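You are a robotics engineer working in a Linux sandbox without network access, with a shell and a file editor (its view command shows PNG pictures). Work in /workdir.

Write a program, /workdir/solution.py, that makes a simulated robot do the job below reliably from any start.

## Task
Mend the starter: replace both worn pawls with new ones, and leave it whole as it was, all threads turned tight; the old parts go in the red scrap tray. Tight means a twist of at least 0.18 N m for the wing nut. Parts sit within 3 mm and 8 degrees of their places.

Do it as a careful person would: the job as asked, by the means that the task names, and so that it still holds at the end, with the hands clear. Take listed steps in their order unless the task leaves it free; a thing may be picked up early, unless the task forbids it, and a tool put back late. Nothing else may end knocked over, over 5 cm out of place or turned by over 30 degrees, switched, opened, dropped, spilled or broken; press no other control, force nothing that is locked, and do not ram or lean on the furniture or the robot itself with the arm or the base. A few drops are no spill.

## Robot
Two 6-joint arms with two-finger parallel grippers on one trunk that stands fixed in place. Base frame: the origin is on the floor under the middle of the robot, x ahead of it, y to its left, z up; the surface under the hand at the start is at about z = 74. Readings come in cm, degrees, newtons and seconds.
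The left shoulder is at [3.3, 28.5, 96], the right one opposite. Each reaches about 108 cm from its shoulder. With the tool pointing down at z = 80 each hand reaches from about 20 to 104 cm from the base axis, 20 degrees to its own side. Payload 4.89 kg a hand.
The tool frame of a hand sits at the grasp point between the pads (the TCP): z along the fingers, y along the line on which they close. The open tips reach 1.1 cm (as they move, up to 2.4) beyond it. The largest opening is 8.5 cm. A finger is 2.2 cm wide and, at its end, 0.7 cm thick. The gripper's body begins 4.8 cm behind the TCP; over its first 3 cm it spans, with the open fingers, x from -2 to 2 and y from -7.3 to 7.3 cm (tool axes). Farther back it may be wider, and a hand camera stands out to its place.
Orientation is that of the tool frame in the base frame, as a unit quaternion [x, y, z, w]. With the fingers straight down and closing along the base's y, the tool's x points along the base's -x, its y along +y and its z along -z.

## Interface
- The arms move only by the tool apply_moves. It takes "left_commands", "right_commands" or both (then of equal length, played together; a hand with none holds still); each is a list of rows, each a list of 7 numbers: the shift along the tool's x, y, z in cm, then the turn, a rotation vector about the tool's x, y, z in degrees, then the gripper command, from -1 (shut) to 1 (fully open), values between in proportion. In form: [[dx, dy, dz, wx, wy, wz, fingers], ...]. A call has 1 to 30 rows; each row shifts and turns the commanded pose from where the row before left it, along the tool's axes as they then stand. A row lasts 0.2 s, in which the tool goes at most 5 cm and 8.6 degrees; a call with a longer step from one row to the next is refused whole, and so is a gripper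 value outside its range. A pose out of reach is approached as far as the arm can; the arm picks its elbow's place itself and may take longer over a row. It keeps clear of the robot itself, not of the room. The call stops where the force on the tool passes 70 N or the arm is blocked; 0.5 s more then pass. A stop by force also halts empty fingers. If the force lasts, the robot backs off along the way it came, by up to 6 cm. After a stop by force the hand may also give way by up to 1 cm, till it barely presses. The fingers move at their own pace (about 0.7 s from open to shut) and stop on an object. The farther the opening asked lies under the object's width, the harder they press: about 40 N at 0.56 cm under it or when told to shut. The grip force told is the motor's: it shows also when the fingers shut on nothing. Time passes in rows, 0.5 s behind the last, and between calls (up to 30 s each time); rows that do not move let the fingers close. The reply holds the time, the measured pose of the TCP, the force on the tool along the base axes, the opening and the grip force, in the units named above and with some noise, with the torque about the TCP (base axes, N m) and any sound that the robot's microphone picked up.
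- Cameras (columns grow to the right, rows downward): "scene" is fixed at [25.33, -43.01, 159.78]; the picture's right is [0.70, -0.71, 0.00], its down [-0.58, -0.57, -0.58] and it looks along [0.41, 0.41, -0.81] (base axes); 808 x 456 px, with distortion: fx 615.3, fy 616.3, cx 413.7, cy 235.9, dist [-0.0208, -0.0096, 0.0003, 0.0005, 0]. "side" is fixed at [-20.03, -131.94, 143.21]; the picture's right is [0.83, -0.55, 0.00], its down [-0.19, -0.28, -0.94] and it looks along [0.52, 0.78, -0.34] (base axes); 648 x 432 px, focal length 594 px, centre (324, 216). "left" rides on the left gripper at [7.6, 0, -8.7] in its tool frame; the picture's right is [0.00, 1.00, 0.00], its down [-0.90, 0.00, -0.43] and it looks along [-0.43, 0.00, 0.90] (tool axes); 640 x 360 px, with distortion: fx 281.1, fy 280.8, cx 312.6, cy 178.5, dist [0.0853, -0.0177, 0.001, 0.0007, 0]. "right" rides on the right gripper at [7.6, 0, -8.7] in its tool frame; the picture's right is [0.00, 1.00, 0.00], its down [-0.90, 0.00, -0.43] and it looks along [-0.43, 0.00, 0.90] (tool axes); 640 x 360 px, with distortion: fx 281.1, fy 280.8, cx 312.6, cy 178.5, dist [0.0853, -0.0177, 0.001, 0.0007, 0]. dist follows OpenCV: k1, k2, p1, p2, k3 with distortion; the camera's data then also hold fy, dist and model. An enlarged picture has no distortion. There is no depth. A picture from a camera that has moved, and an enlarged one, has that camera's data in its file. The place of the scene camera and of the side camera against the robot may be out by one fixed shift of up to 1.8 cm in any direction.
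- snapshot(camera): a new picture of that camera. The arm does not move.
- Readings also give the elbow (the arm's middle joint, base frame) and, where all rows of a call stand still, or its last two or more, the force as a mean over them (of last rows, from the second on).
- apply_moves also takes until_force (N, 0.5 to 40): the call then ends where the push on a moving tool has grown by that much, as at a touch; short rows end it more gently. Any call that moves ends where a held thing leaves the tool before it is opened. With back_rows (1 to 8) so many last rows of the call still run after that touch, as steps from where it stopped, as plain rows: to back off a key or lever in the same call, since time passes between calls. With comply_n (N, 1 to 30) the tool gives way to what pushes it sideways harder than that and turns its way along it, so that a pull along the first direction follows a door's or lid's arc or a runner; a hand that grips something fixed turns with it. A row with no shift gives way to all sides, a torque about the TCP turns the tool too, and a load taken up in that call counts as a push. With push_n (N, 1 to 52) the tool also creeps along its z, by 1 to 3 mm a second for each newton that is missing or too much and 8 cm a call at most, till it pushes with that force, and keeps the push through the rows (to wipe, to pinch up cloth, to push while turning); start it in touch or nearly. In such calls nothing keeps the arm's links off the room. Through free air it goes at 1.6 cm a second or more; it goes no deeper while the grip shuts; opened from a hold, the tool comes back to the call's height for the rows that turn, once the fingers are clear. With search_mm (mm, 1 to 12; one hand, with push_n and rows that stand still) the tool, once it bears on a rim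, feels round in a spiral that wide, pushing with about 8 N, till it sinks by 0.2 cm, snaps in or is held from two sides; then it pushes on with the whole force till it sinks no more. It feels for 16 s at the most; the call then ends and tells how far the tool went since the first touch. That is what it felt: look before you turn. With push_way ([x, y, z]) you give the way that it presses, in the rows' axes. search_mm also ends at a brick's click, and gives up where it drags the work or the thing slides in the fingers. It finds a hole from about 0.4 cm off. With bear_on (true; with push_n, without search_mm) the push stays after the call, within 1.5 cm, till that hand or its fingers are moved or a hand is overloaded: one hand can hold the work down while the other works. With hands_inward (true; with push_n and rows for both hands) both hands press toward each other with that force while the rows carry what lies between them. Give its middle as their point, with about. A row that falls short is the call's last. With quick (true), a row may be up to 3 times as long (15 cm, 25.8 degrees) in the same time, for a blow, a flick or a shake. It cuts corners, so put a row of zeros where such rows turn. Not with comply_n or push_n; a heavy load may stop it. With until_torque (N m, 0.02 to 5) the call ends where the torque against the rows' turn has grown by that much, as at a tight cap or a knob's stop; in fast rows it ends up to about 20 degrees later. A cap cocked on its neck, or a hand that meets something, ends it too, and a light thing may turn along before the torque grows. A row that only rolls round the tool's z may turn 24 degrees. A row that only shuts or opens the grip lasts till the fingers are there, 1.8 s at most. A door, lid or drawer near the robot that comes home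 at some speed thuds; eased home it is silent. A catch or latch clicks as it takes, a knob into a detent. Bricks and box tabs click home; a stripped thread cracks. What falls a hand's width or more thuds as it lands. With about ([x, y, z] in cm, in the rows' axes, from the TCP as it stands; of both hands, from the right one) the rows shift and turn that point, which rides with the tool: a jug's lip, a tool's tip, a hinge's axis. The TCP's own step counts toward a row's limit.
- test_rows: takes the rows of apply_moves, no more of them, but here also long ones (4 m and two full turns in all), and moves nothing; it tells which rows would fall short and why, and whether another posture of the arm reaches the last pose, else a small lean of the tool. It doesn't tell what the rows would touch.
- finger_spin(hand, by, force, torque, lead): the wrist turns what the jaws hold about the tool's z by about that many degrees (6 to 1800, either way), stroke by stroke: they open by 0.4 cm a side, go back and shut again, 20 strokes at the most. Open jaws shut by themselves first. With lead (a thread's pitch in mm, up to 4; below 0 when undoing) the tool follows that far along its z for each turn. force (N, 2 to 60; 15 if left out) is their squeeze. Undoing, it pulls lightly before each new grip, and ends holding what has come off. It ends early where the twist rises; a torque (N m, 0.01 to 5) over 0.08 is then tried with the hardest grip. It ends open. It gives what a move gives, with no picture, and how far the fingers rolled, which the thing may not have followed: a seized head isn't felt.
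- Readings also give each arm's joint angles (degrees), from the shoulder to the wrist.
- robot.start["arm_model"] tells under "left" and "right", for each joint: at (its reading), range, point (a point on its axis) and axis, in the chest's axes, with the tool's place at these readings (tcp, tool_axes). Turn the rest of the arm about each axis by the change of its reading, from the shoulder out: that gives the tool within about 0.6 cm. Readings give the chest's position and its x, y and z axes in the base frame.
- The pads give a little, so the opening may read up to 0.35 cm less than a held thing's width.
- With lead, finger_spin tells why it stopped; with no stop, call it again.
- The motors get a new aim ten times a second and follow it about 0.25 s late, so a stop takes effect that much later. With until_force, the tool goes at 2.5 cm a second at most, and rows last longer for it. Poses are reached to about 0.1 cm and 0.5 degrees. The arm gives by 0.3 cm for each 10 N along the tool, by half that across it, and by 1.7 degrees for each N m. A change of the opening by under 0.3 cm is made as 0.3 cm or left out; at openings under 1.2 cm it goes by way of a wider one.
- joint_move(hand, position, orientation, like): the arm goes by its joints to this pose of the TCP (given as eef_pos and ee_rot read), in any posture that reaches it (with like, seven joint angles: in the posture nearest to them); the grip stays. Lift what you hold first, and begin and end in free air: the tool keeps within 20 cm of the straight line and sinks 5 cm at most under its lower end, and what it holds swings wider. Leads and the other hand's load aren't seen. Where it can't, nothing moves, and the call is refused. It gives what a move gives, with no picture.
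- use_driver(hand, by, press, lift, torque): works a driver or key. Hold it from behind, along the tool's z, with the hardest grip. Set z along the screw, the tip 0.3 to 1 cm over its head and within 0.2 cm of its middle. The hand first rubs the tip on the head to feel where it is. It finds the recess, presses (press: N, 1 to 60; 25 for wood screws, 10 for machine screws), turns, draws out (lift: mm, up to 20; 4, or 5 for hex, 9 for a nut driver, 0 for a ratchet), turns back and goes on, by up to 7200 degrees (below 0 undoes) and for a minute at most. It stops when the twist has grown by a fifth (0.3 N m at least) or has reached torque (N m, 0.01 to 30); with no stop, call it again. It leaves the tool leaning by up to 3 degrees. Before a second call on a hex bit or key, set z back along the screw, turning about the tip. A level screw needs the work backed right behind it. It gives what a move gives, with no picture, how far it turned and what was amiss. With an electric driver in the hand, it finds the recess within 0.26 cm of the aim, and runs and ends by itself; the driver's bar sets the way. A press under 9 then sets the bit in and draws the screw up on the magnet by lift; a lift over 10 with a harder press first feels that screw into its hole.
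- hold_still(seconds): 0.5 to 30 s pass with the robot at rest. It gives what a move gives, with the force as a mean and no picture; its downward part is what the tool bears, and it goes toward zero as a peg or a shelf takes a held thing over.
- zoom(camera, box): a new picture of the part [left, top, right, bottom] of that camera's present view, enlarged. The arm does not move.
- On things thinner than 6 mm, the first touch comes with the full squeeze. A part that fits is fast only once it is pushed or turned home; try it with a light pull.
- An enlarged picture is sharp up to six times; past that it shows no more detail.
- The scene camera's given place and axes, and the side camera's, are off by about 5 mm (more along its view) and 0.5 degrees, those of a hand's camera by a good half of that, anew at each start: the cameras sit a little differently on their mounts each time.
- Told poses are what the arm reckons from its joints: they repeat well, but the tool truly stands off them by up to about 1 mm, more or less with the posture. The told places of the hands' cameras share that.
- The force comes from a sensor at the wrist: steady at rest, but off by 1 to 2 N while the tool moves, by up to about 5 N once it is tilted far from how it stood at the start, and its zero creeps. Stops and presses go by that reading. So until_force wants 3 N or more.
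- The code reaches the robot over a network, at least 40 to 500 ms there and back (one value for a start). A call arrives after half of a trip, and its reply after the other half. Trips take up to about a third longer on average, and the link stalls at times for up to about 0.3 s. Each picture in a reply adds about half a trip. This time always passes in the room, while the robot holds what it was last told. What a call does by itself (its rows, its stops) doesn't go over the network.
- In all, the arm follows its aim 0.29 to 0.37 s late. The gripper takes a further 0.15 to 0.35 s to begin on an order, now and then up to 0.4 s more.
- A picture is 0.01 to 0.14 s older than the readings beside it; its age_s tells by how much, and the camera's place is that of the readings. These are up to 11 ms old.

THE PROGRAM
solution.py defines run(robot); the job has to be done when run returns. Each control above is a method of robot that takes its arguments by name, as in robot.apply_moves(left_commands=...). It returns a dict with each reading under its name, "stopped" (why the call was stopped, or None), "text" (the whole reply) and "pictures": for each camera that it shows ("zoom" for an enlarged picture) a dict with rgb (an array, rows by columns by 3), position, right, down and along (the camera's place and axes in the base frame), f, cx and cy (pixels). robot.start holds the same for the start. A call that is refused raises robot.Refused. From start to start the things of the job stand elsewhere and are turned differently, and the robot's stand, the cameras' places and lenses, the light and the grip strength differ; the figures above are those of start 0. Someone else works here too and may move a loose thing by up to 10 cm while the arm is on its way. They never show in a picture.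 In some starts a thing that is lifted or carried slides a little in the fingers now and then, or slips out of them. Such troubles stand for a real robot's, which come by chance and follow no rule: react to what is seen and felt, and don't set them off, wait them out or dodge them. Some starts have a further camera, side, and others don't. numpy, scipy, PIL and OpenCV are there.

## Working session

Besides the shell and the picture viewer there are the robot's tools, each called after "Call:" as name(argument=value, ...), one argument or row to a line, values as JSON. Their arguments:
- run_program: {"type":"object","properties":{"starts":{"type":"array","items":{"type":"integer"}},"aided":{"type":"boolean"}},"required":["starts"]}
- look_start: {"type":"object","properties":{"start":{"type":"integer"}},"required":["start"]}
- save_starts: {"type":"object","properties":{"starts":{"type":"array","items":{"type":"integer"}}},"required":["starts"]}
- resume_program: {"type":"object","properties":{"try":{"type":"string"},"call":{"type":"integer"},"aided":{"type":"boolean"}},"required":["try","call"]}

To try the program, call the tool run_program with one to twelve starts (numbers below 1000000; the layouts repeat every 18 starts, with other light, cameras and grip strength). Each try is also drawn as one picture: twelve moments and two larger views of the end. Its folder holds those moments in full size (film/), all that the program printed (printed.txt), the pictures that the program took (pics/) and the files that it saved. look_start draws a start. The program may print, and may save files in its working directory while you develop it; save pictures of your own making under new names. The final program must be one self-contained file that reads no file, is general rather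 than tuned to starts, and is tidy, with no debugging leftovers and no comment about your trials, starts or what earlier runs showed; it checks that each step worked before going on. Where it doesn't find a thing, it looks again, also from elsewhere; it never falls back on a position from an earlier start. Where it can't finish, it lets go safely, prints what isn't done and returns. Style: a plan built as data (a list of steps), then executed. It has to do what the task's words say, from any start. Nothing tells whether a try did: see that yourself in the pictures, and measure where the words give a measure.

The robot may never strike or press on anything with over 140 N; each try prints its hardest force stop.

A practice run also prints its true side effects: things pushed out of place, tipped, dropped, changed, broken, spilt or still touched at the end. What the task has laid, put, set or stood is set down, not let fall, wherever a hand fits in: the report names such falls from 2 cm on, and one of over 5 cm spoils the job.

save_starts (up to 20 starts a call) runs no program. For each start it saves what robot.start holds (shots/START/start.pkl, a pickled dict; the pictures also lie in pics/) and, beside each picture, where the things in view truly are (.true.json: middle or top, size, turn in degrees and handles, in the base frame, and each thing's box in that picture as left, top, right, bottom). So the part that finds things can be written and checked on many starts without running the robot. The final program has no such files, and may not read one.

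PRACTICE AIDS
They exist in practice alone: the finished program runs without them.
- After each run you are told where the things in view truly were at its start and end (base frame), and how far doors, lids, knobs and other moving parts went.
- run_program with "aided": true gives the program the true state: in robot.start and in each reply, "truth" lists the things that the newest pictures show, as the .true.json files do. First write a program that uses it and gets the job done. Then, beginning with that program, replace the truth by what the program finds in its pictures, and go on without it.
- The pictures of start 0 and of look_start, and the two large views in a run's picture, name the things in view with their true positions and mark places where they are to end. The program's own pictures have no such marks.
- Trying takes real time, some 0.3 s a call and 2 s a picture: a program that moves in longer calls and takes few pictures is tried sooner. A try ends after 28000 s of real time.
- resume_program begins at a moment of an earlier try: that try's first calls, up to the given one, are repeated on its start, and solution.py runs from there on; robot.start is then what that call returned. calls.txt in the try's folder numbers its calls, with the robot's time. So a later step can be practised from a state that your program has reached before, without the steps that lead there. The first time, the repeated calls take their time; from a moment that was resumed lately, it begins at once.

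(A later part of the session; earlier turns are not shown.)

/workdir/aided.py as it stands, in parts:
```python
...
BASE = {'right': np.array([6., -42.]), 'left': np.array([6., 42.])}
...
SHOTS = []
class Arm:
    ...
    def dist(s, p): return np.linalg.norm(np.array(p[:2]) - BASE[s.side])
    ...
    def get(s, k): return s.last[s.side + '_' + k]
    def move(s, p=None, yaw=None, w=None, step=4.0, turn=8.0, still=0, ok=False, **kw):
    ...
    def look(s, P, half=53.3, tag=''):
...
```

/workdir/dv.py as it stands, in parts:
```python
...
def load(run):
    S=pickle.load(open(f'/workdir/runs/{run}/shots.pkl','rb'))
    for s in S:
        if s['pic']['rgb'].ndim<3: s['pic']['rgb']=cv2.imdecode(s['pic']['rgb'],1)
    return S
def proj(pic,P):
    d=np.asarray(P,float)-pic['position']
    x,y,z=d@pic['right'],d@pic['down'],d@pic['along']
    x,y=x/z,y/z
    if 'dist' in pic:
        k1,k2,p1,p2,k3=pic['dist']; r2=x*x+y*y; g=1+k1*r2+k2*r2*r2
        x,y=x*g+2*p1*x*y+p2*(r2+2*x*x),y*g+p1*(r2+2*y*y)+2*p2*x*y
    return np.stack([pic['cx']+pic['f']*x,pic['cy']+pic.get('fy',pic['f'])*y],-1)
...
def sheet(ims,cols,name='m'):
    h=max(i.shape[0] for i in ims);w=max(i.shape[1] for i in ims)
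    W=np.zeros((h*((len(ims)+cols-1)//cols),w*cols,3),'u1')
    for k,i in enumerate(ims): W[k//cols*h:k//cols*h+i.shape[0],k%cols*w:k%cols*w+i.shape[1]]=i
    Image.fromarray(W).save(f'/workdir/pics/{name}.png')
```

View /workdir/pics/m.png

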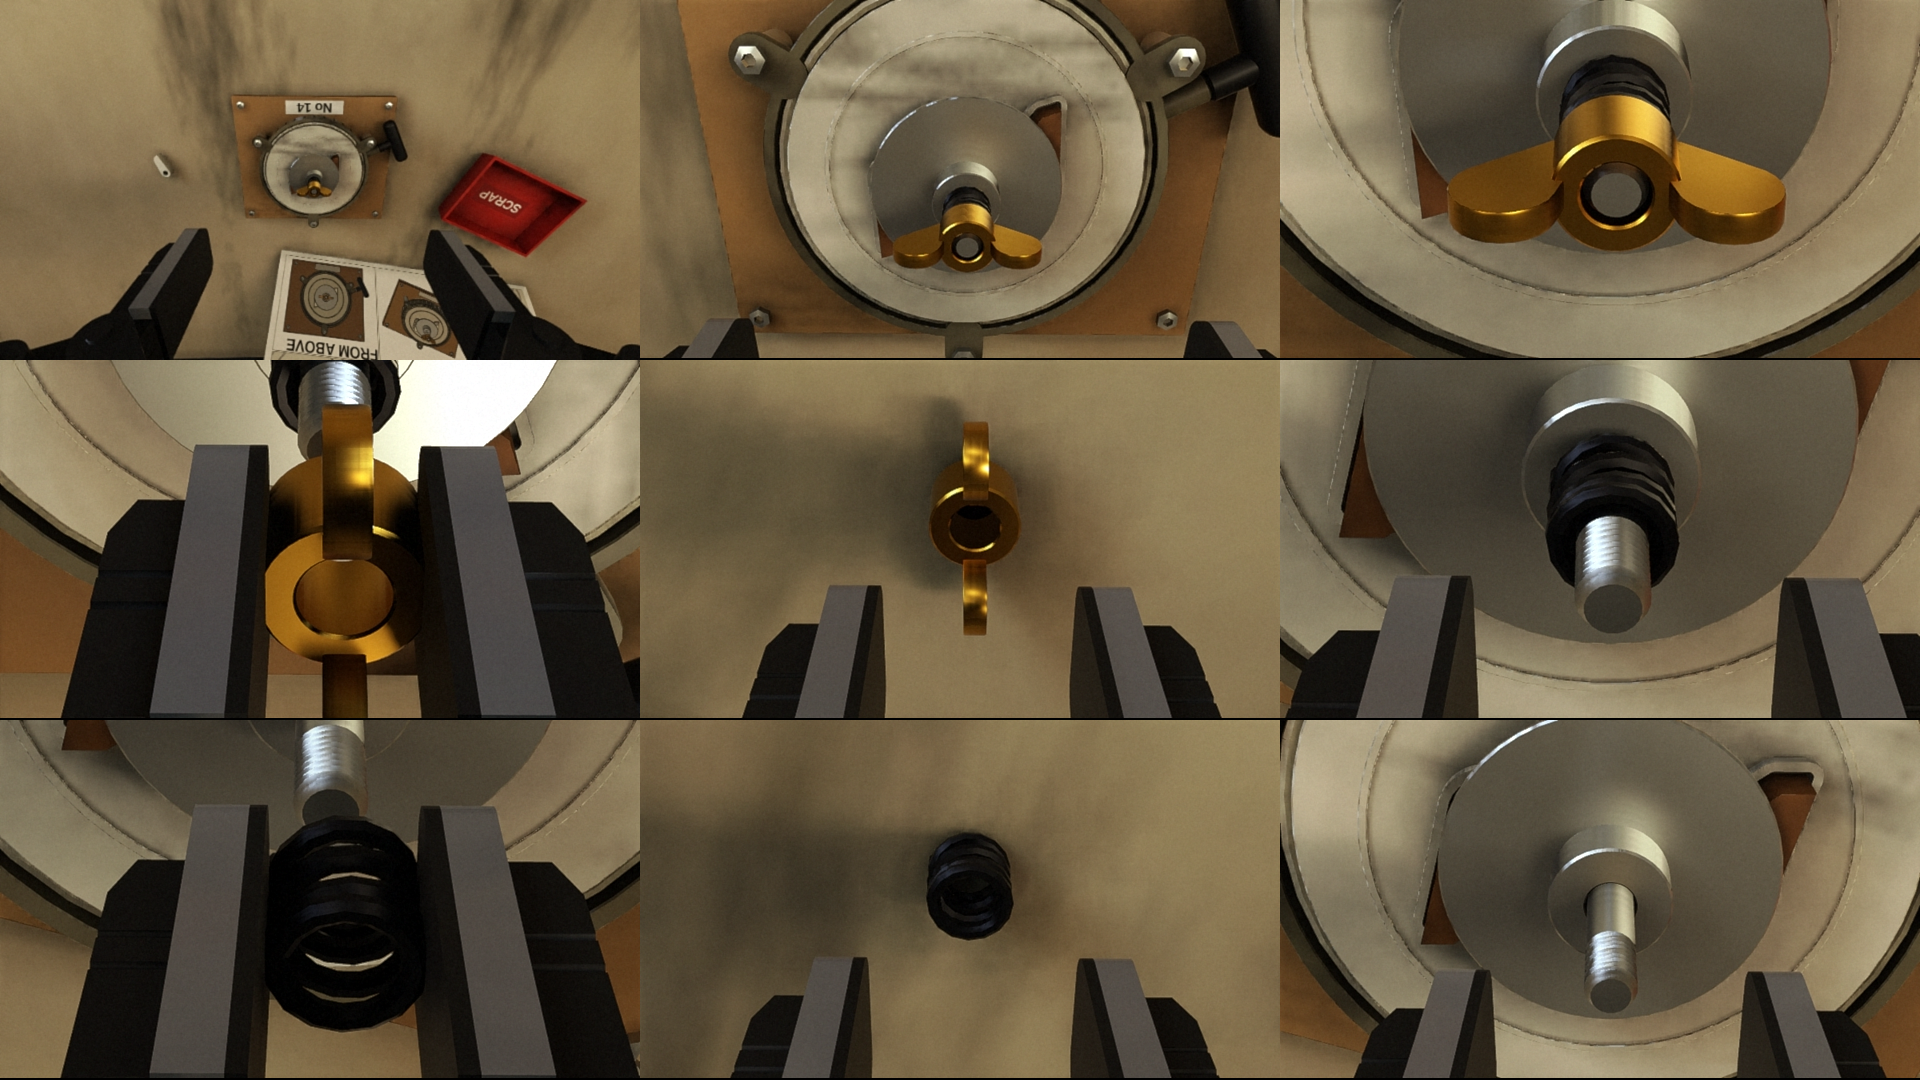

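View /workdir/pics/m2.png

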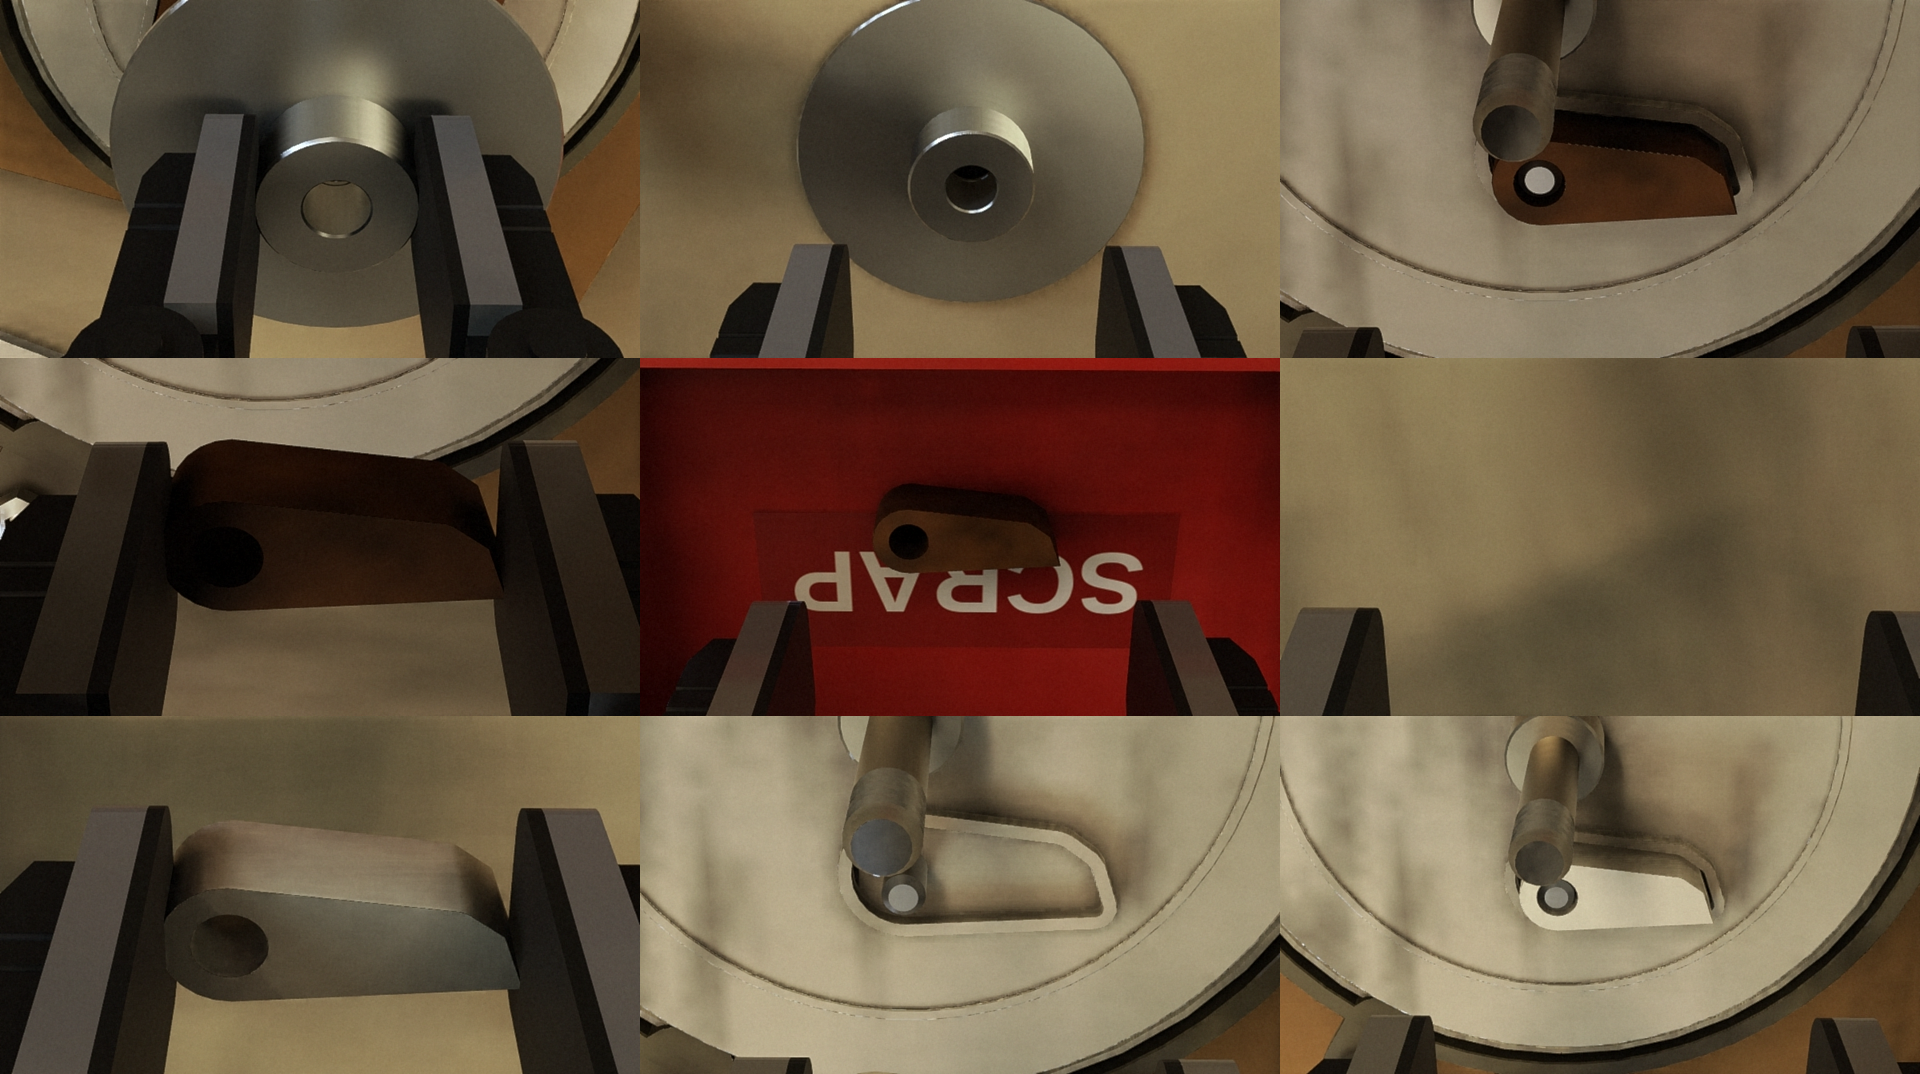

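```bash
mkdir -p /workdir/src && cd /workdir && cat > src/a_geometry.py <<'EOF'
"""Mend a recoil starter: new pawls in, worn pawls to the scrap tray, wing nut tight.

Lengths are in cm and angles in degrees. A pose is a 4 x 4 matrix, in the base frame
unless it is said to be in another.
"""
from dataclasses import dataclass, field
from itertools import product

import cv2
import numpy as np
from numpy.linalg import inv, norm
from scipy.spatial import cKDTree
from scipy.spatial.transform import Rotation

TABLE = 74.0


# ---------------------------------------------------------------- poses and shapes

def frame(p=(0, 0, 0), yaw=0.0, pitch=0.0, roll=0.0):
    T = np.eye(4)
    T[:3, :3] = Rotation.from_euler('ZYX', [yaw, pitch, roll], degrees=True).as_matrix()
    T[:3, 3] = p
    return T


def place(T, points):
    return np.asarray(points, float) @ T[:3, :3].T + T[:3, 3]


def shifted(T, by):
    T = T.copy()
    T[:3, 3] += by
    return T


def turned(T, rotvec):
    """T turned about its own origin by a rotation vector (radians, outer axes)."""
    T = T.copy()
    T[:3, :3] = Rotation.from_rotvec(rotvec).as_matrix() @ T[:3, :3]
    return T


def wrap(angle, period=360):
    return (angle + period / 2) % period - period / 2


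def bearing(v):
    return np.degrees(np.arctan2(v[1], v[0]))


def tilt(T):
    return np.degrees(np.arccos(np.clip(T[2, 2], -1, 1)))


def arc(r, centre=(0, 0), start=0, end=345, step=15):
    a = np.radians(np.arange(start, end + 1, step))
    return np.c_[np.cos(a), np.sin(a)] * r + centre


def box(x0, x1, y0, y1):
    return np.array([[x0, y0], [x1, y0], [x1, y1], [x0, y1]], float)


def grid(xs, ys, zs=(0,)):
    return np.array(list(product(xs, ys, zs)), float)


def span(half, step):
    n = int(round(half / step))
    return np.arange(-n, n + 1) * step


@dataclass
class Prism:
    """A convex, anticlockwise outline drawn up from low to high, in the frame `at`.

    `drawn` names the edges that show in pictures: t(op), b(ottom), s(ides).
    `marks` are further outlines on the end faces, such as the rim of a hole.
    """
    outline: np.ndarray
    low: float
    high: float
    drawn: str = 'tbs'
    marks: tuple = ()
    at: np.ndarray = field(default_factory=frame)

    def level(self, xy, z):
        return np.c_[xy, np.broadcast_to(z, len(xy))]

    def corners(self):
        return place(self.at, np.r_[self.level(self.outline, self.low), self.level(self.outline, self.high)])

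    def sides(self):
        d = np.roll(self.outline, -1, 0) - self.outline
        return self.level(d[:, ::-1] * [1, -1] / norm(d, axis=1)[:, None], 0)

    def planes(self):
        n = self.sides()
        offsets = np.r_[(n[:, :2] * self.outline).sum(1), self.high, -self.low]
        n = np.r_[n, [[0, 0, 1], [0, 0, -1]]] @ self.at[:3, :3].T
        return n, offsets + n @ self.at[:3, 3]

    def edges(self, gap):
        """Rows of: point, direction, the normals of the two faces that meet there."""
        rows = [np.empty((0, 4, 3))]
        for name, z, up in (('t', self.high, 1), ('b', self.low, -1)):
            for k, loop in enumerate([self.outline, *self.marks] if name in self.drawn else []):
                loop = np.r_[loop, loop[:1]]
                run = np.r_[0, norm(np.diff(loop, axis=0), axis=1).cumsum()]
                s = np.arange(gap / 2, run[-1], gap)
                i = np.searchsorted(run, s) - 1
                d = (loop[i + 1] - loop[i]) / np.diff(run)[i, None]
                end = np.tile([0, 0, up], (len(s), 1))
                rows.append(np.stack([self.level(loop[i] + d * (s - run[i])[:, None], z), self.level(d, 0),
                                      end, end if k else self.sides()[i]], 1))
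        for z in np.arange(self.low + gap / 2, self.high, gap) if 's' in self.drawn else []:
            n = self.sides()
            rows.append(np.stack([self.level(self.outline, z), np.tile([0, 0, 1], (len(n), 1)),
                                  n, np.roll(n, 1, 0)], 1))
        rows = np.concatenate(rows) @ self.at[:3, :3].T
        rows[:, 0] += self.at[:3, 3]
        return rows


class Shape:
    """A thing made of prisms, with its edges sampled every `gap`."""

    def __init__(self, gap, *prisms):
        self.prisms = prisms
        self.corners = np.concatenate([p.corners() for p in prisms])
        self.planes = [p.planes() for p in prisms]
        self.edges = np.concatenate([p.edges(gap) for p in prisms])
        agree = (self.edges[:, 2] * self.edges[:, 3]).sum(1)
        self.crisp = (agree < 0.5) | (agree > 0.99999)

    def seen(self, T, eye):
        """Points and directions of the edges that can be seen from eye."""
        eye = place(inv(T), eye)
        facing = np.einsum('nkj,nj->nk', self.edges[:, 2:], eye - self.edges[:, 0]) > 0
        edges = self.edges[(facing[:, 0] != facing[:, 1]) | (facing[:, 0] & self.crisp)]
        for normals, offsets in self.planes if len(self.planes) > 1 else []:
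            room = offsets - 0.02 - edges[:, 0] @ normals.T
            rate = (eye - edges[:, 0]) @ normals.T + 1e-9
            enter = np.where(rate < 0, room / rate, 0).max(1)
            edges = edges[enter >= np.where(rate > 0, room / rate, 1).min(1)]
        return place(T, edges[:, 0]), edges[:, 1] @ T[:3, :3].T
EOF
cat > src/c_vision.py <<'EOF'


# ---------------------------------------------------------------- pictures

class View:
    """An undistorted picture with its camera's pose and the edges found in it."""
    BINS = 12

    def __init__(self, picture, camera, blinds=()):
        self.rgb = np.ascontiguousarray(picture['rgb'][..., :3])
        self.camera, self.eye, self.to_camera = camera, camera[:3, 3], inv(camera)
        self.f, self.centre = picture['f'], np.array([picture['cx'], picture['cy']])
        self.size = np.array(self.rgb.shape[1::-1])
        self.open = np.zeros(self.rgb.shape[:2], np.uint8)
        self.open[3:-3, 3:-3] = 1
        for corners in blinds:
            self.paint(self.open, corners, 0)
        soft = cv2.GaussianBlur(np.log(self.rgb.astype(np.float32) + 30), (0, 0), 1.1)
        gx, gy = cv2.Sobel(soft, -1, 1, 0) / 8, cv2.Sobel(soft, -1, 0, 1) / 8
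        xx, yy, xy = (gx * gx).mean(2), (gy * gy).mean(2), (gx * gy).mean(2)
        angle, self.slope = np.arctan2(2 * xy, xx - yy) / 2, np.sqrt(np.hypot(xx - yy, 2 * xy))
        floor = max(0.004, 2.5 * np.percentile(self.slope, 30))
        gradient = [(self.slope / floor * 100 * g(angle)).astype(np.int16) for g in (np.cos, np.sin)]
        v, u = np.nonzero(cv2.Canny(*gradient, 100, 220, L2gradient=True) * self.open)
        self.points, self.angles = np.c_[u, v].astype(float), angle[v, u]
        self.trees, self.maps = {}, {}

    def project(self, points):
        p = place(self.to_camera, points)
        return p[..., :2] / np.maximum(p[..., 2:], 0.5) * self.f + self.centre

    def paint(self, image, corners, value):
        cv2.fillConvexPoly(image, cv2.convexHull(self.project(corners).round().astype(np.int32)), value)

    def index(self, uv):
        u, v = np.moveaxis(np.clip(uv.round(), 0, self.size - 1).astype(int), -1, 0)
        return v, u

    def scale(self, point):
        return self.f / max(place(self.to_camera, point)[2], 1)

    def outline(self, shape, T):
        """The shape's visible edge points, their pixels and the angles of their normals."""
        points, ways = shape.seen(T, self.eye)
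        uv = self.project(points)
        d = self.project(points + 0.01 * ways) - uv
        return points, uv, np.arctan2(d[:, 0], -d[:, 1])

    def nearest(self, uv, angles, reach):
        """For each pixel the nearest edge that runs the same way, and how far off it is."""
        def key(uv, angles):
            return np.c_[uv, 1.5 * reach * np.cos(2 * angles), 1.5 * reach * np.sin(2 * angles)]
        if reach not in self.trees:
            self.trees[reach] = cKDTree(np.r_[key(self.points, self.angles), [[-1e4] * 4]])
        off, i = self.trees[reach].query(key(uv, angles))
        return np.r_[self.points, [[-1e4] * 2]][i], off / reach

    def closeness(self, reach):
        """For each edge direction, a map of how much nearer than by chance such an edge is."""
        if reach not in self.maps:
            maps = []
            for k in range(self.BINS):
                along = abs(wrap(np.degrees(self.angles) - 180 * k / self.BINS, 180)) < 15
                clear = np.ones_like(self.open)
                clear[self.index(self.points[along])] = 0
                near = np.clip(1 - (cv2.distanceTransform(clear, cv2.DIST_L2, 3) / reach) ** 2, 0, 1)
                maps.append(near - 0.6 * cv2.blur(near, (8 * reach, 8 * reach)))
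            self.maps[reach] = np.where(self.open, np.stack(maps), 0.15).astype(np.float32)
        return self.maps[reach]

    def search(self, shape, poses, shifts, slack):
        """The best of the shifts for each of the poses, as (score, pose), best first."""
        middle = np.mean([T[:3, 3] for T in poses], 0)
        maps = self.closeness(max(2, round(slack * self.scale(middle))))
        moves = self.project(middle + shifts) - self.project(middle)
        found = []
        for T in poses:
            _, uv, angles = self.outline(shape, T)
            some = slice(None, None, max(1, len(uv) // 70))
            bins = (angles[some] / np.pi * self.BINS).round().astype(int) % self.BINS
            scores = maps[(bins, *self.index(uv[some] + moves[:, None]))].mean(1)
            found.append((scores.max(), shifted(T, shifts[scores.argmax()])))
        return sorted(found, key=lambda item: -item[0])


def refine(views, shape, start, spread, slack=0.2):
    """Pull a pose onto the edges in the views; return the share of edges found, and the pose.

    `spread` tells how far the pose may be from `start`: three shifts and three turns.
    """
    T, stiffness = start, np.diag(1 / np.r_[spread[:3], np.radians(spread[3:])] ** 2)
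    for width in np.geomspace(slack, slack / 5, 5).repeat(2):
        away = np.r_[(T - start)[:3, 3], Rotation.from_matrix(T[:3, :3] @ start[:3, :3].T).as_rotvec()]
        A, b, hits, count = stiffness.copy(), -stiffness @ away, 0, 0
        for view in views:
            points, uv, angles = view.outline(shape, T)
            shown = view.open[view.index(uv)] > 0
            count += max(shown.sum(), 0.55 * len(uv) / len(views), 1)
            points, uv, angles = points[shown], uv[shown], angles[shown]
            target, off = view.nearest(uv, angles, max(2, round(width * view.scale(T[:3, 3]))))
            n = np.c_[np.cos(angles), np.sin(angles)]
            planes = np.c_[n, -(n * (target - view.centre)).sum(1) / view.f] @ view.camera[:3, :3].T
            J = np.c_[planes, np.cross(points - T[:3, 3], planes)]
            weight = np.clip(1 - (off / 1.6) ** 2, 0, 1) ** 2 / (0.7 * width) ** 2
            A += J.T * weight @ J
            b -= J.T * weight @ (planes * (points - view.eye)).sum(1)
            hits += (off < 1).sum()
        step = np.linalg.solve(A, b)
        T = shifted(turned(T, step[3:]), step[:3])
    return hits / count, T
EOF
cat > dl.py <<'EOF'
# dev loader
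import glob, pickle, cv2, numpy as np
from PIL import Image
for _f in sorted(glob.glob('/workdir/src/[a-y]_*.py')): exec(compile(open(_f).read(), _f, 'exec'))
def load(run, name='shots.pkl'):
    S=pickle.load(open(f'/workdir/runs/{run}/{name}','rb'))
    for s in S:
        if s['pic']['rgb'].ndim<3: s['pic']['rgb']=cv2.imdecode(s['pic']['rgb'],1)
    return S
def undist(pic):
    if 'dist' in pic and np.any(pic['dist']):
        K=np.array([[pic['f'],0,pic['cx']],[0,pic['fy'],pic['cy']],[0,0,1]]); K2=K.copy(); K2[1,1]=pic['f']
        pic=dict(pic); pic['rgb']=cv2.undistort(pic['rgb'],K,np.array(pic['dist']),None,K2); pic['dist']=[0]*5; pic['fy']=pic['f']
    return pic
def campose(pic):
    T=np.eye(4); T[:3]=np.c_[pic['right'],pic['down'],pic['along'],pic['position']]; return T
def toolpose(s):
    T=np.eye(4); T[:3,:3]=Rotation.from_quat(s['rot']).as_matrix(); T[:3,3]=s['pos']; return T
def draw(view, shape=None, T=None, edges=True, im=None, gain=1.0, col=(0,255,0)):
    im=(np.clip(view.rgb*gain,0,255).astype('u1') if im is None else im).copy()
    if edges: im[view.index(view.points)]=(255,0,255)
    if shape is not None:
        for u,v in view.outline(shape,T)[1]: cv2.circle(im,(int(round(u*8)),int(round(v*8))),8,col,-1,shift=3)
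    return im
def ortho(view,T,half,res):
    n=int(2*half*res); a=(np.arange(n)+.5)/res-half
    X,Y=np.meshgrid(a,-a)
    uv=view.project(place(T,np.stack([X,Y,0*X],-1))).astype('f4')
    return cv2.remap(view.rgb,uv[...,0],uv[...,1],cv2.INTER_LINEAR)
def ticks(im,half,res,step=1,lines=False):
    im=im.copy()
    for v in span(half,step):
        p=int((v+half)*res); L=im.shape[0] if lines else 6
        o=im.copy(); cv2.line(o,(p,0),(p,L),(0,255,0));cv2.line(o,(0,p),(L,p),(0,255,0)); im=cv2.addWeighted(o,.35 if lines else 1,im,.65 if lines else 0,0)
        if round(v/step)%2==0:
            cv2.putText(im,f'{v:g}',(p-6,18),0,.35,(0,255,0));cv2.putText(im,f'{-v:g}',(8,p+3),0,.35,(0,255,0))
    return im
def label(im,t):
    im=im.copy(); cv2.putText(im,t,(4,im.shape[0]-6),0,.5,(0,0,0),3); cv2.putText(im,t,(4,im.shape[0]-6),0,.5,(255,255,0),1); return im
def sheet(ims,cols,name='m',scale=1):
    if scale!=1: ims=[cv2.resize(i,None,fx=scale,fy=scale,interpolation=cv2.INTER_AREA) for i in ims]
    h=max(i.shape[0] for i in ims);w=max(i.shape[1] for i in ims)
    W=np.zeros((h*((len(ims)+cols-1)//cols),w*cols,3),'u1')
    for k,i in enumerate(ims): W[k//cols*h:k//cols*h+i.shape[0],k%cols*w:k%cols*w+i.shape[1]]=i
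    Image.fromarray(W).save(f'/workdir/pics/{name}.png')
np.set_printoptions(precision=3,suppress=True,linewidth=170)
EOF
python -c "
from dl import *
import time
S=load('010_start2')
ims=[]
for i in [0,2,7,13,21,25,41,44,46]:
    p=undist(S[i]['pic']); t=time.time(); v=View(p,campose(p)); print(time.time()-t, np.percentile(v.slope,30), len(v.points))
    ims.append(draw(v))
sheet(ims,3)
for r in (1,2,3,4):
  S=load(f'010_start{r}')
  for i in (0,2,9):
    print(r,(inv(toolpose(S[i]))@campose(S[i]['pic']))[:3].ravel(), S[i]['pic']['f'], S[i]['pic']['cx'], S[i]['pic']['cy'])
"
```

```text
0.03200101852416992 0.0034184987 18579
0.018302440643310547 0.0040011504 13726
0.015641450881958008 0.004150626 16767
0.016210317611694336 0.004516479 15849
0.016007184982299805 0.00322806 8300
0.01673722267150879 0.0045971205 10946
0.015804052352905273 0.0036144112 9910
0.015995502471923828 0.003103622 13788
0.01657247543334961 0.0036241799 13293
1 [ 0.002 -0.902 -0.432  7.62   1.     0.002  0.    -0.005  0.001 -0.431  0.902 -8.54 ] 281.1 312.6 178.5
1 [ 0.002 -0.902 -0.432  7.65   1.     0.002  0.    -0.005  0.001 -0.432  0.902 -8.55 ] 1281.9 320.1 130.8
1 [ 0.001 -0.902 -0.432  7.655  1.     0.001  0.001 -0.019 -0.    -0.432  0.902 -8.497] 898.4 331.2 127.1
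2 [ 0.001 -0.903 -0.429  7.64   1.     0.001 -0.    -0.05   0.001 -0.429  0.903 -8.55 ] 281.1 312.6 178.5
2 [ 0.001 -0.903 -0.43   7.66   1.     0.001 -0.    -0.03   0.001 -0.43   0.903 -8.54 ] 1281.9 320.6 132.6
2 [ 0.002 -0.903 -0.429  7.645  1.     0.002  0.    -0.011  0.001 -0.429  0.903 -8.526] 899.0 322.5 126.2
3 [ 0.    -0.903 -0.43   7.67   1.     0.     0.    -0.14  -0.    -0.43   0.903 -8.69 ] 281.1 312.6 178.5
3 [ 0.001 -0.903 -0.43   7.66   1.     0.001  0.    -0.1    0.    -0.43   0.903 -8.66 ] 1280.6 319.2 131.7
3 [-0.001 -0.903 -0.43   7.637  1.    -0.    -0.    -0.142  0.    -0.43   0.903 -8.691] 899.0 319.5 120.1
4 [-0.001 -0.903 -0.43   7.63   1.    -0.001  0.    -0.017 -0.001 -0.43   0.903 -8.54 ] 281.1 312.6 178.5
4 [-0.001 -0.902 -0.431  7.65   1.    -0.001 -0.    -0.01  -0.    -0.431  0.902 -8.56 ] 1279.3 320.1 131.7
4 [-0.002 -0.903 -0.43   7.636  1.    -0.001 -0.002  0.014  0.002 -0.43   0.903 -8.545] 899.0 319.5 124.9
```

View /workdir/pics/m.png

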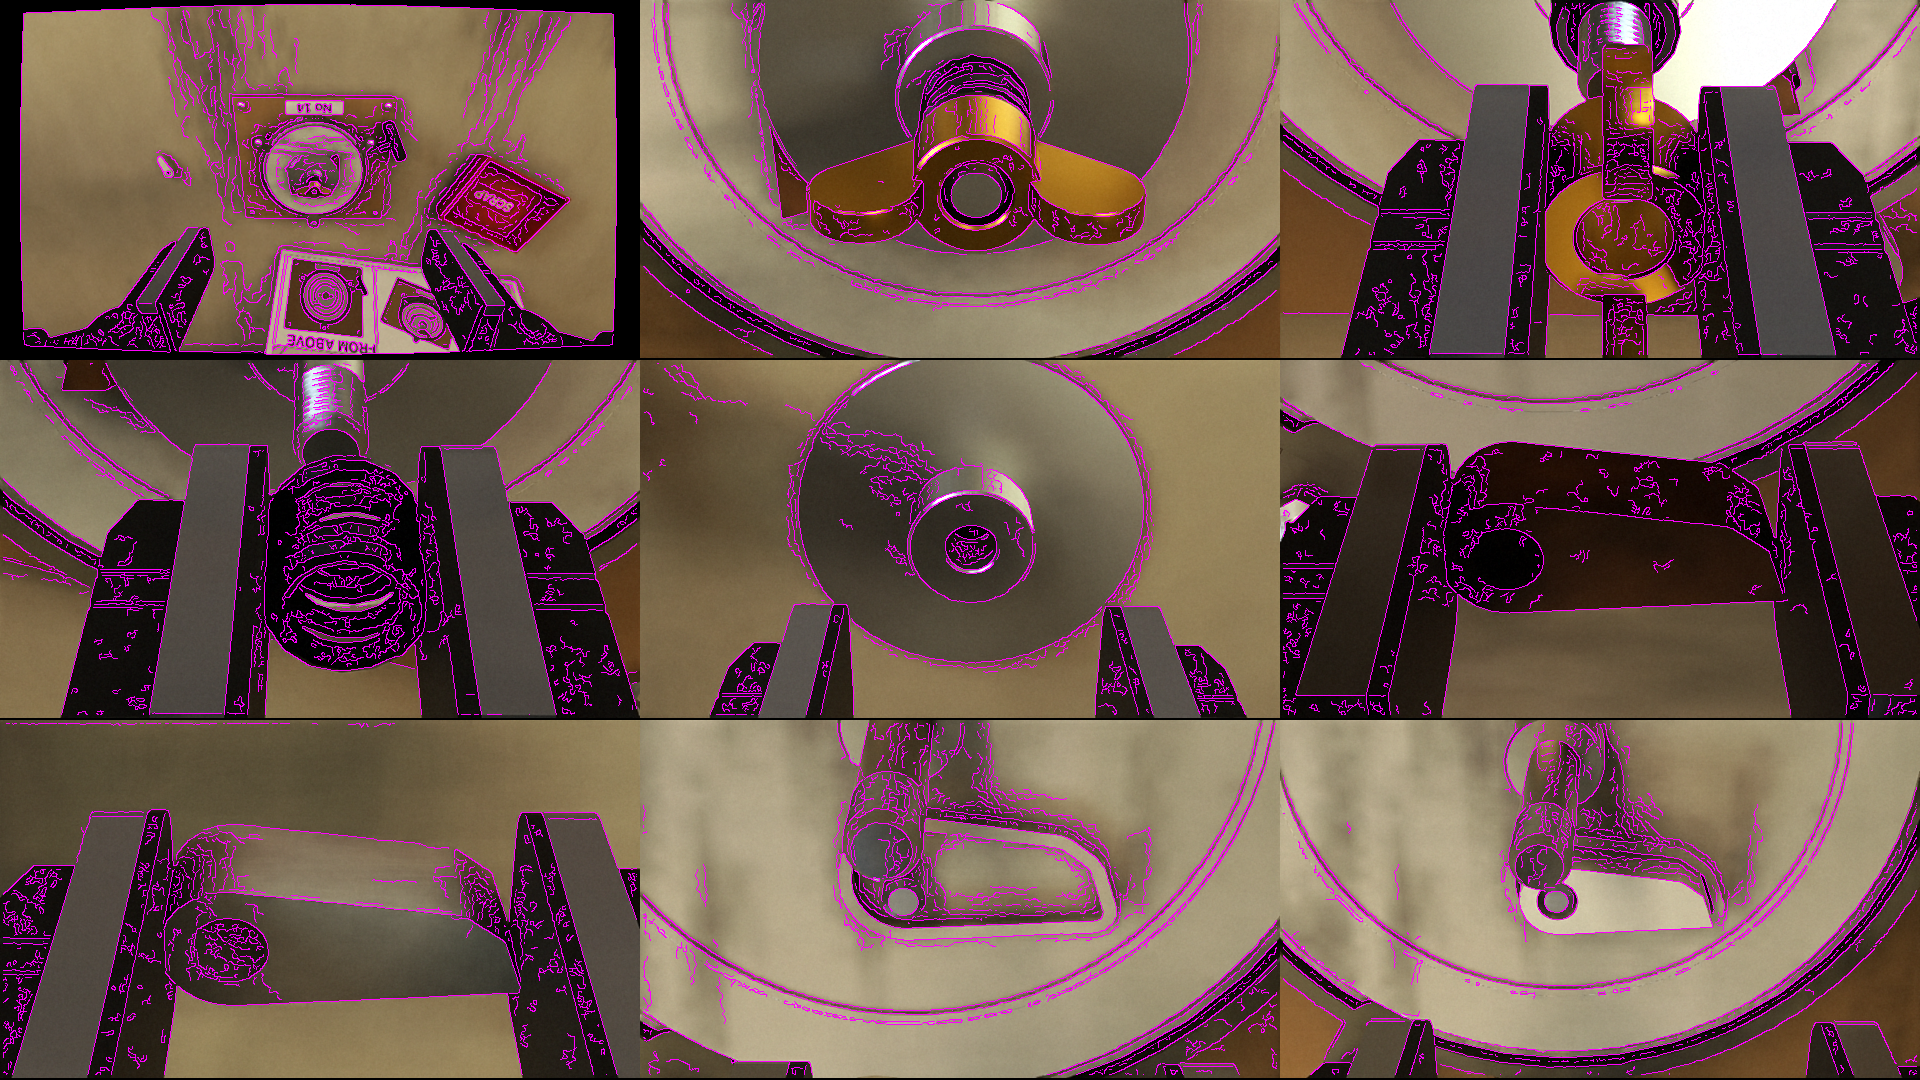

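```bash
cd /workdir && python -c "
from dl import *
import json
for r in range(1,13):
  S=load(f'010_start{r}')
  for side in ('left','right'):
    M=np.array([(inv(toolpose(s))@campose(s['pic']))[:3,3] for s in S if s['side']==side])
    if len(M): print(r,side,len(M),M.mean(0),M.std(0))
print({k:v for k,v in S[2]['pic'].items() if k!='rgb'})
for r in range(18):
  s=pickle.load(open(f'shots/{r}/start.pkl','rb'))
  print(r,[ (inv(toolpose(dict(pos=s[h+'_eef_pos'],rot=s[h+'_ee_rot'])))@campose(s['pictures'][h]))[:3,3].round(2) for h in ('left','right')], s['pictures']['left']['f'], s['chest position'] if 'chest position' in s else '')
"

```

```text
1 left 4 [ 7.668 -0.143 -8.678] [0.011 0.02  0.02 ]
1 right 22 [ 7.645 -0.011 -8.549] [0.018 0.022 0.023]
2 left 14 [ 7.664 -0.127 -8.668] [0.024 0.026 0.028]
2 right 68 [ 7.652 -0.014 -8.545] [0.02  0.02  0.021]
3 left 33 [ 7.671 -0.127 -8.674] [0.014 0.015 0.02 ]
4 left 14 [ 7.67  -0.125 -8.677] [0.014 0.03  0.015]
4 right 66 [ 7.648 -0.009 -8.55 ] [0.014 0.022 0.018]
5 left 8 [ 7.674 -0.131 -8.672] [0.012 0.018 0.006]
6 left 14 [ 7.67  -0.132 -8.668] [0.024 0.018 0.017]
6 right 38 [ 7.647 -0.005 -8.547] [0.017 0.015 0.015]
7 right 28 [ 7.648 -0.003 -8.549] [0.02  0.016 0.013]
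8 left 5 [ 7.664 -0.124 -8.673] [0.017 0.019 0.02 ]
8 right 28 [ 7.639 -0.006 -8.548] [0.014 0.012 0.019]
9 left 14 [ 7.66  -0.137 -8.676] [0.021 0.023 0.012]
9 right 66 [ 7.649 -0.002 -8.549] [0.02  0.022 0.022]
10 left 38 [ 7.667 -0.129 -8.672] [0.018 0.013 0.024]
11 left 14 [ 7.669 -0.126 -8.669] [0.023 0.015 0.021]
11 right 45 [ 7.653 -0.007 -8.555] [0.018 0.016 0.018]
12 left 14 [ 7.666 -0.124 -8.678] [0.015 0.015 0.023]
12 right 66 [ 7.648 -0.01  -8.555] [0.015 0.02  0.023]
{'position': array([57.92, -0.  , 97.59]), 'right': array([0.001, 1.   , 0.   ]), 'down': array([ 0.902, -0.001,  0.431]), 'along': array([ 0.431, -0.001, -0.902]), 'f': 1280.6, 'cx': 320.6, 'cy': 132.5, 'age_s': 0.042}
0 [array([ 7.64, -0.1 , -8.68]), array([ 7.64,  0.01, -8.54])] 281.1 [0.01, -0.01, 96.0]
1 [array([ 7.64, -0.1 , -8.69]), array([ 7.65, -0.01, -8.55])] 281.1 [-0.0, -0.0, 96.02]
2 [array([ 7.67, -0.11, -8.68]), array([ 7.65, -0.01, -8.54])] 281.1 [-0.01, -0.0, 96.0]
3 [array([ 7.69, -0.13, -8.7 ]), array([ 7.66,  0.  , -8.55])] 281.1 [-0.01, 0.01, 95.99]
4 [array([ 7.66, -0.13, -8.66]), array([ 7.66, -0.03, -8.53])] 281.1 [0.01, -0.01, 96.0]
5 [array([ 7.64, -0.1 , -8.65]), array([ 7.64,  0.  , -8.56])] 281.1 [0.02, -0.0, 96.0]
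6 [array([ 7.66, -0.13, -8.64]), array([ 7.65, -0.  , -8.56])] 281.1 [0.01, 0.01, 95.99]
7 [array([ 7.67, -0.14, -8.67]), array([ 7.63, -0.03, -8.55])] 281.1 [-0.02, 0.02, 96.0]
8 [array([ 7.68, -0.09, -8.68]), array([ 7.63, -0.04, -8.55])] 281.1 [-0.01, 0.0, 96.0]
9 [array([ 7.68, -0.12, -8.65]), array([ 7.67, -0.06, -8.56])] 281.1 [-0.0, 0.0, 96.01]
10 [array([ 7.65, -0.14, -8.66]), array([ 7.64, -0.01, -8.55])] 281.1 [0.01, -0.0, 96.01]
11 [array([ 7.66, -0.16, -8.67]), array([ 7.66, -0.02, -8.55])] 281.1 [-0.02, -0.0, 96.0]
12 [array([ 7.69, -0.15, -8.63]), array([ 7.66, -0.02, -8.56])] 281.1 [0.01, -0.01, 96.02]
13 [array([ 7.68, -0.1 , -8.69]), array([ 7.66, -0.02, -8.53])] 281.1 [-0.01, -0.01, 96.0]
14 [array([ 7.67, -0.11, -8.68]), array([ 7.65,  0.  , -8.55])] 281.1 [-0.0, 0.01, 96.02]
15 [array([ 7.65, -0.14, -8.65]), array([ 7.67,  0.  , -8.59])] 281.1 [0.01, -0.0, 96.03]
16 [array([ 7.69, -0.13, -8.66]), array([ 7.67, -0.03, -8.55])] 281.1 [0.0, 0.0, 95.99]
17 [array([ 7.67, -0.12, -8.67]), array([ 7.66,  0.01, -8.55])] 281.1 [-0.01, -0.0, 95.99]
```

```bash
cd /workdir && python -c "
from dl import *
for r in (1,2,3,4,6,9,12):
  S=load(f'010_start{r}')
  for idx in (9,7):
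    im=S[idx]['pic']['rgb'].astype('f4')
    s=cv2.GaussianBlur(im,(0,0),1.1); b=cv2.GaussianBlur(im,(0,0),3)
    g=np.abs(cv2.Sobel(s-b,-1,1,0)/8); L=b.mean(2)
    out=[]
    for lo,hi in ((0,15),(15,30),(30,60),(60,100),(100,150),(150,255)):
        m=(L>=lo)&(L<hi)
        out.append((round(float(np.percentile(g.mean(2)[m],35)),2),round(float(np.percentile(np.abs(cv2.Sobel((s-b).mean(2),-1,1,0)/8)[m],35)),2)) if m.sum()>3000 else None)
    print(r,out)
"
cat > solution.py <<'EOF'
import numpy as np, cv2, pickle
exec(open('/workdir/aided.py').read().split('def run(robot)')[0]) if False else None
EOF
python - <<'EOF'
src=open('/workdir/aided.py').read().split('def run(robot)')[0]
src+='''
def zoomtool(A, P, half, tag):
    A.look(A.p + A.R.apply(P), half, tag)
def run(robot):
    try: job(robot)
    except Stop as e: print('STOP', e)
    finally: pickle.dump(SHOTS, open('shots.pkl', 'wb'))
def job(robot):
    import builtins
    global print
    print = lambda *a, **k: None
    H = {k: Arm(robot, k) for k in BASE}
    c = np.array(near(robot.start['truth'], 'wing nut', np.zeros(2))['centre'])[:2]
    for A in H.values():
        rep = robot.zoom(camera=A.side, box=[0, 0, 640, 360])
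        pic = dict(list(rep['pictures'].values())[0]); pic['rgb'] = cv2.imencode('.png', pic['rgb'])[1]
        SHOTS.append(dict(tag='full', side=A.side, pic=pic, truth=rep.get('truth'), pos=A.get('eef_pos'), rot=A.get('ee_rot'), width=A.get('width')))
        zoomtool(A, [1, 4.5, -0.7], 107, 'finger8.5'); zoomtool(A, [1, -4.5, -0.7], 107, 'finger8.5')
        for w in (6, 4, 2):
            A.move(w=w, still=3); zoomtool(A, [1, 0, 0.2], 140 if w < 5 else 180, 'finger%g' % w)
        A.move(w=8.5, still=3); zoomtool(A, [1, 0, -0.7], 240, 'finger8.5b')
    for A in H.values():
        A.move([45, 42 if A.side == 'left' else -42, 100], 0)
    for A in H.values():
        if A.dist(c) > 88: continue
        A.move([*(c - [14, 0]), 104], 0); A.look([*c, 78], 319.9, 'survey'); A.look([*c, 78], 130, 'surveyzoom')
        for yaw in (0, -100, 100):
            A.move([*c, 90], yaw, still=1); A.look([*c, 78.2], 250, 'calwide'); A.look([*c, 83.2], 70, 'calnut')
        A.move([*c, 90], 0)
        if A.side == 'right':
            A.move([*(c - [0, 10]), 90], 90); A.move([*(c - [0, 21]), 90], 90); A.z(82); A.look([*c, 77], 200, 'oblique'); A.z(90)
        else:
            A.move([*(c + [0, 10]), 90], -90); A.move([*(c + [-4, 21]), 90], -90); A.z(84); A.look([*c, 77], 200, 'oblique'); A.z(90)
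        A.move([45, 42 if A.side == 'left' else -42, 100], 0)
'''
open('/workdir/solution.py','w').write(src)
EOF
```

```text
1 [(0.29, 0.27), (0.48, 0.46), (0.29, 0.26), (0.23, 0.2), None, None]
1 [(0.25, 0.22), (0.47, 0.46), (0.29, 0.26), (0.36, 0.34), (0.27, 0.25), (0.26, 0.23)]
2 [None, (0.3, 0.29), (0.36, 0.31), (0.18, 0.16), (0.17, 0.15), None]
2 [(0.21, 0.19), (0.22, 0.2), (0.45, 0.41), (0.21, 0.19), (0.24, 0.23), (0.17, 0.15)]
3 [(0.3, 0.28), (0.46, 0.44), (0.3, 0.27), (0.25, 0.22), None, None]
3 [(0.28, 0.25), (0.49, 0.47), (0.29, 0.26), (0.31, 0.29), (0.33, 0.31), (0.27, 0.23)]
4 [(0.24, 0.21), (0.53, 0.52), (0.39, 0.35), (0.23, 0.2), (0.23, 0.19), None]
4 [(0.25, 0.22), (0.52, 0.51), (0.37, 0.34), (0.29, 0.26), (0.28, 0.26), (0.26, 0.24)]
6 [(0.17, 0.14), (0.45, 0.44), (0.32, 0.3), (0.17, 0.15), (0.16, 0.14), None]
6 [(0.19, 0.17), (0.43, 0.42), (0.23, 0.21), (0.23, 0.21), (0.21, 0.2), (0.19, 0.18)]
9 [None, (0.19, 0.18), (0.35, 0.29), (0.09, 0.08), (0.09, 0.07), None]
9 [(0.13, 0.12), (0.12, 0.1), (0.3, 0.28), (0.12, 0.11), (0.14, 0.13), (0.1, 0.1)]
12 [(0.23, 0.21), (0.4, 0.37), (0.21, 0.18), (0.18, 0.15), None, None]
12 [(0.2, 0.18), (0.46, 0.45), (0.23, 0.21), (0.26, 0.25), (0.22, 0.2), (0.2, 0.18)]
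```

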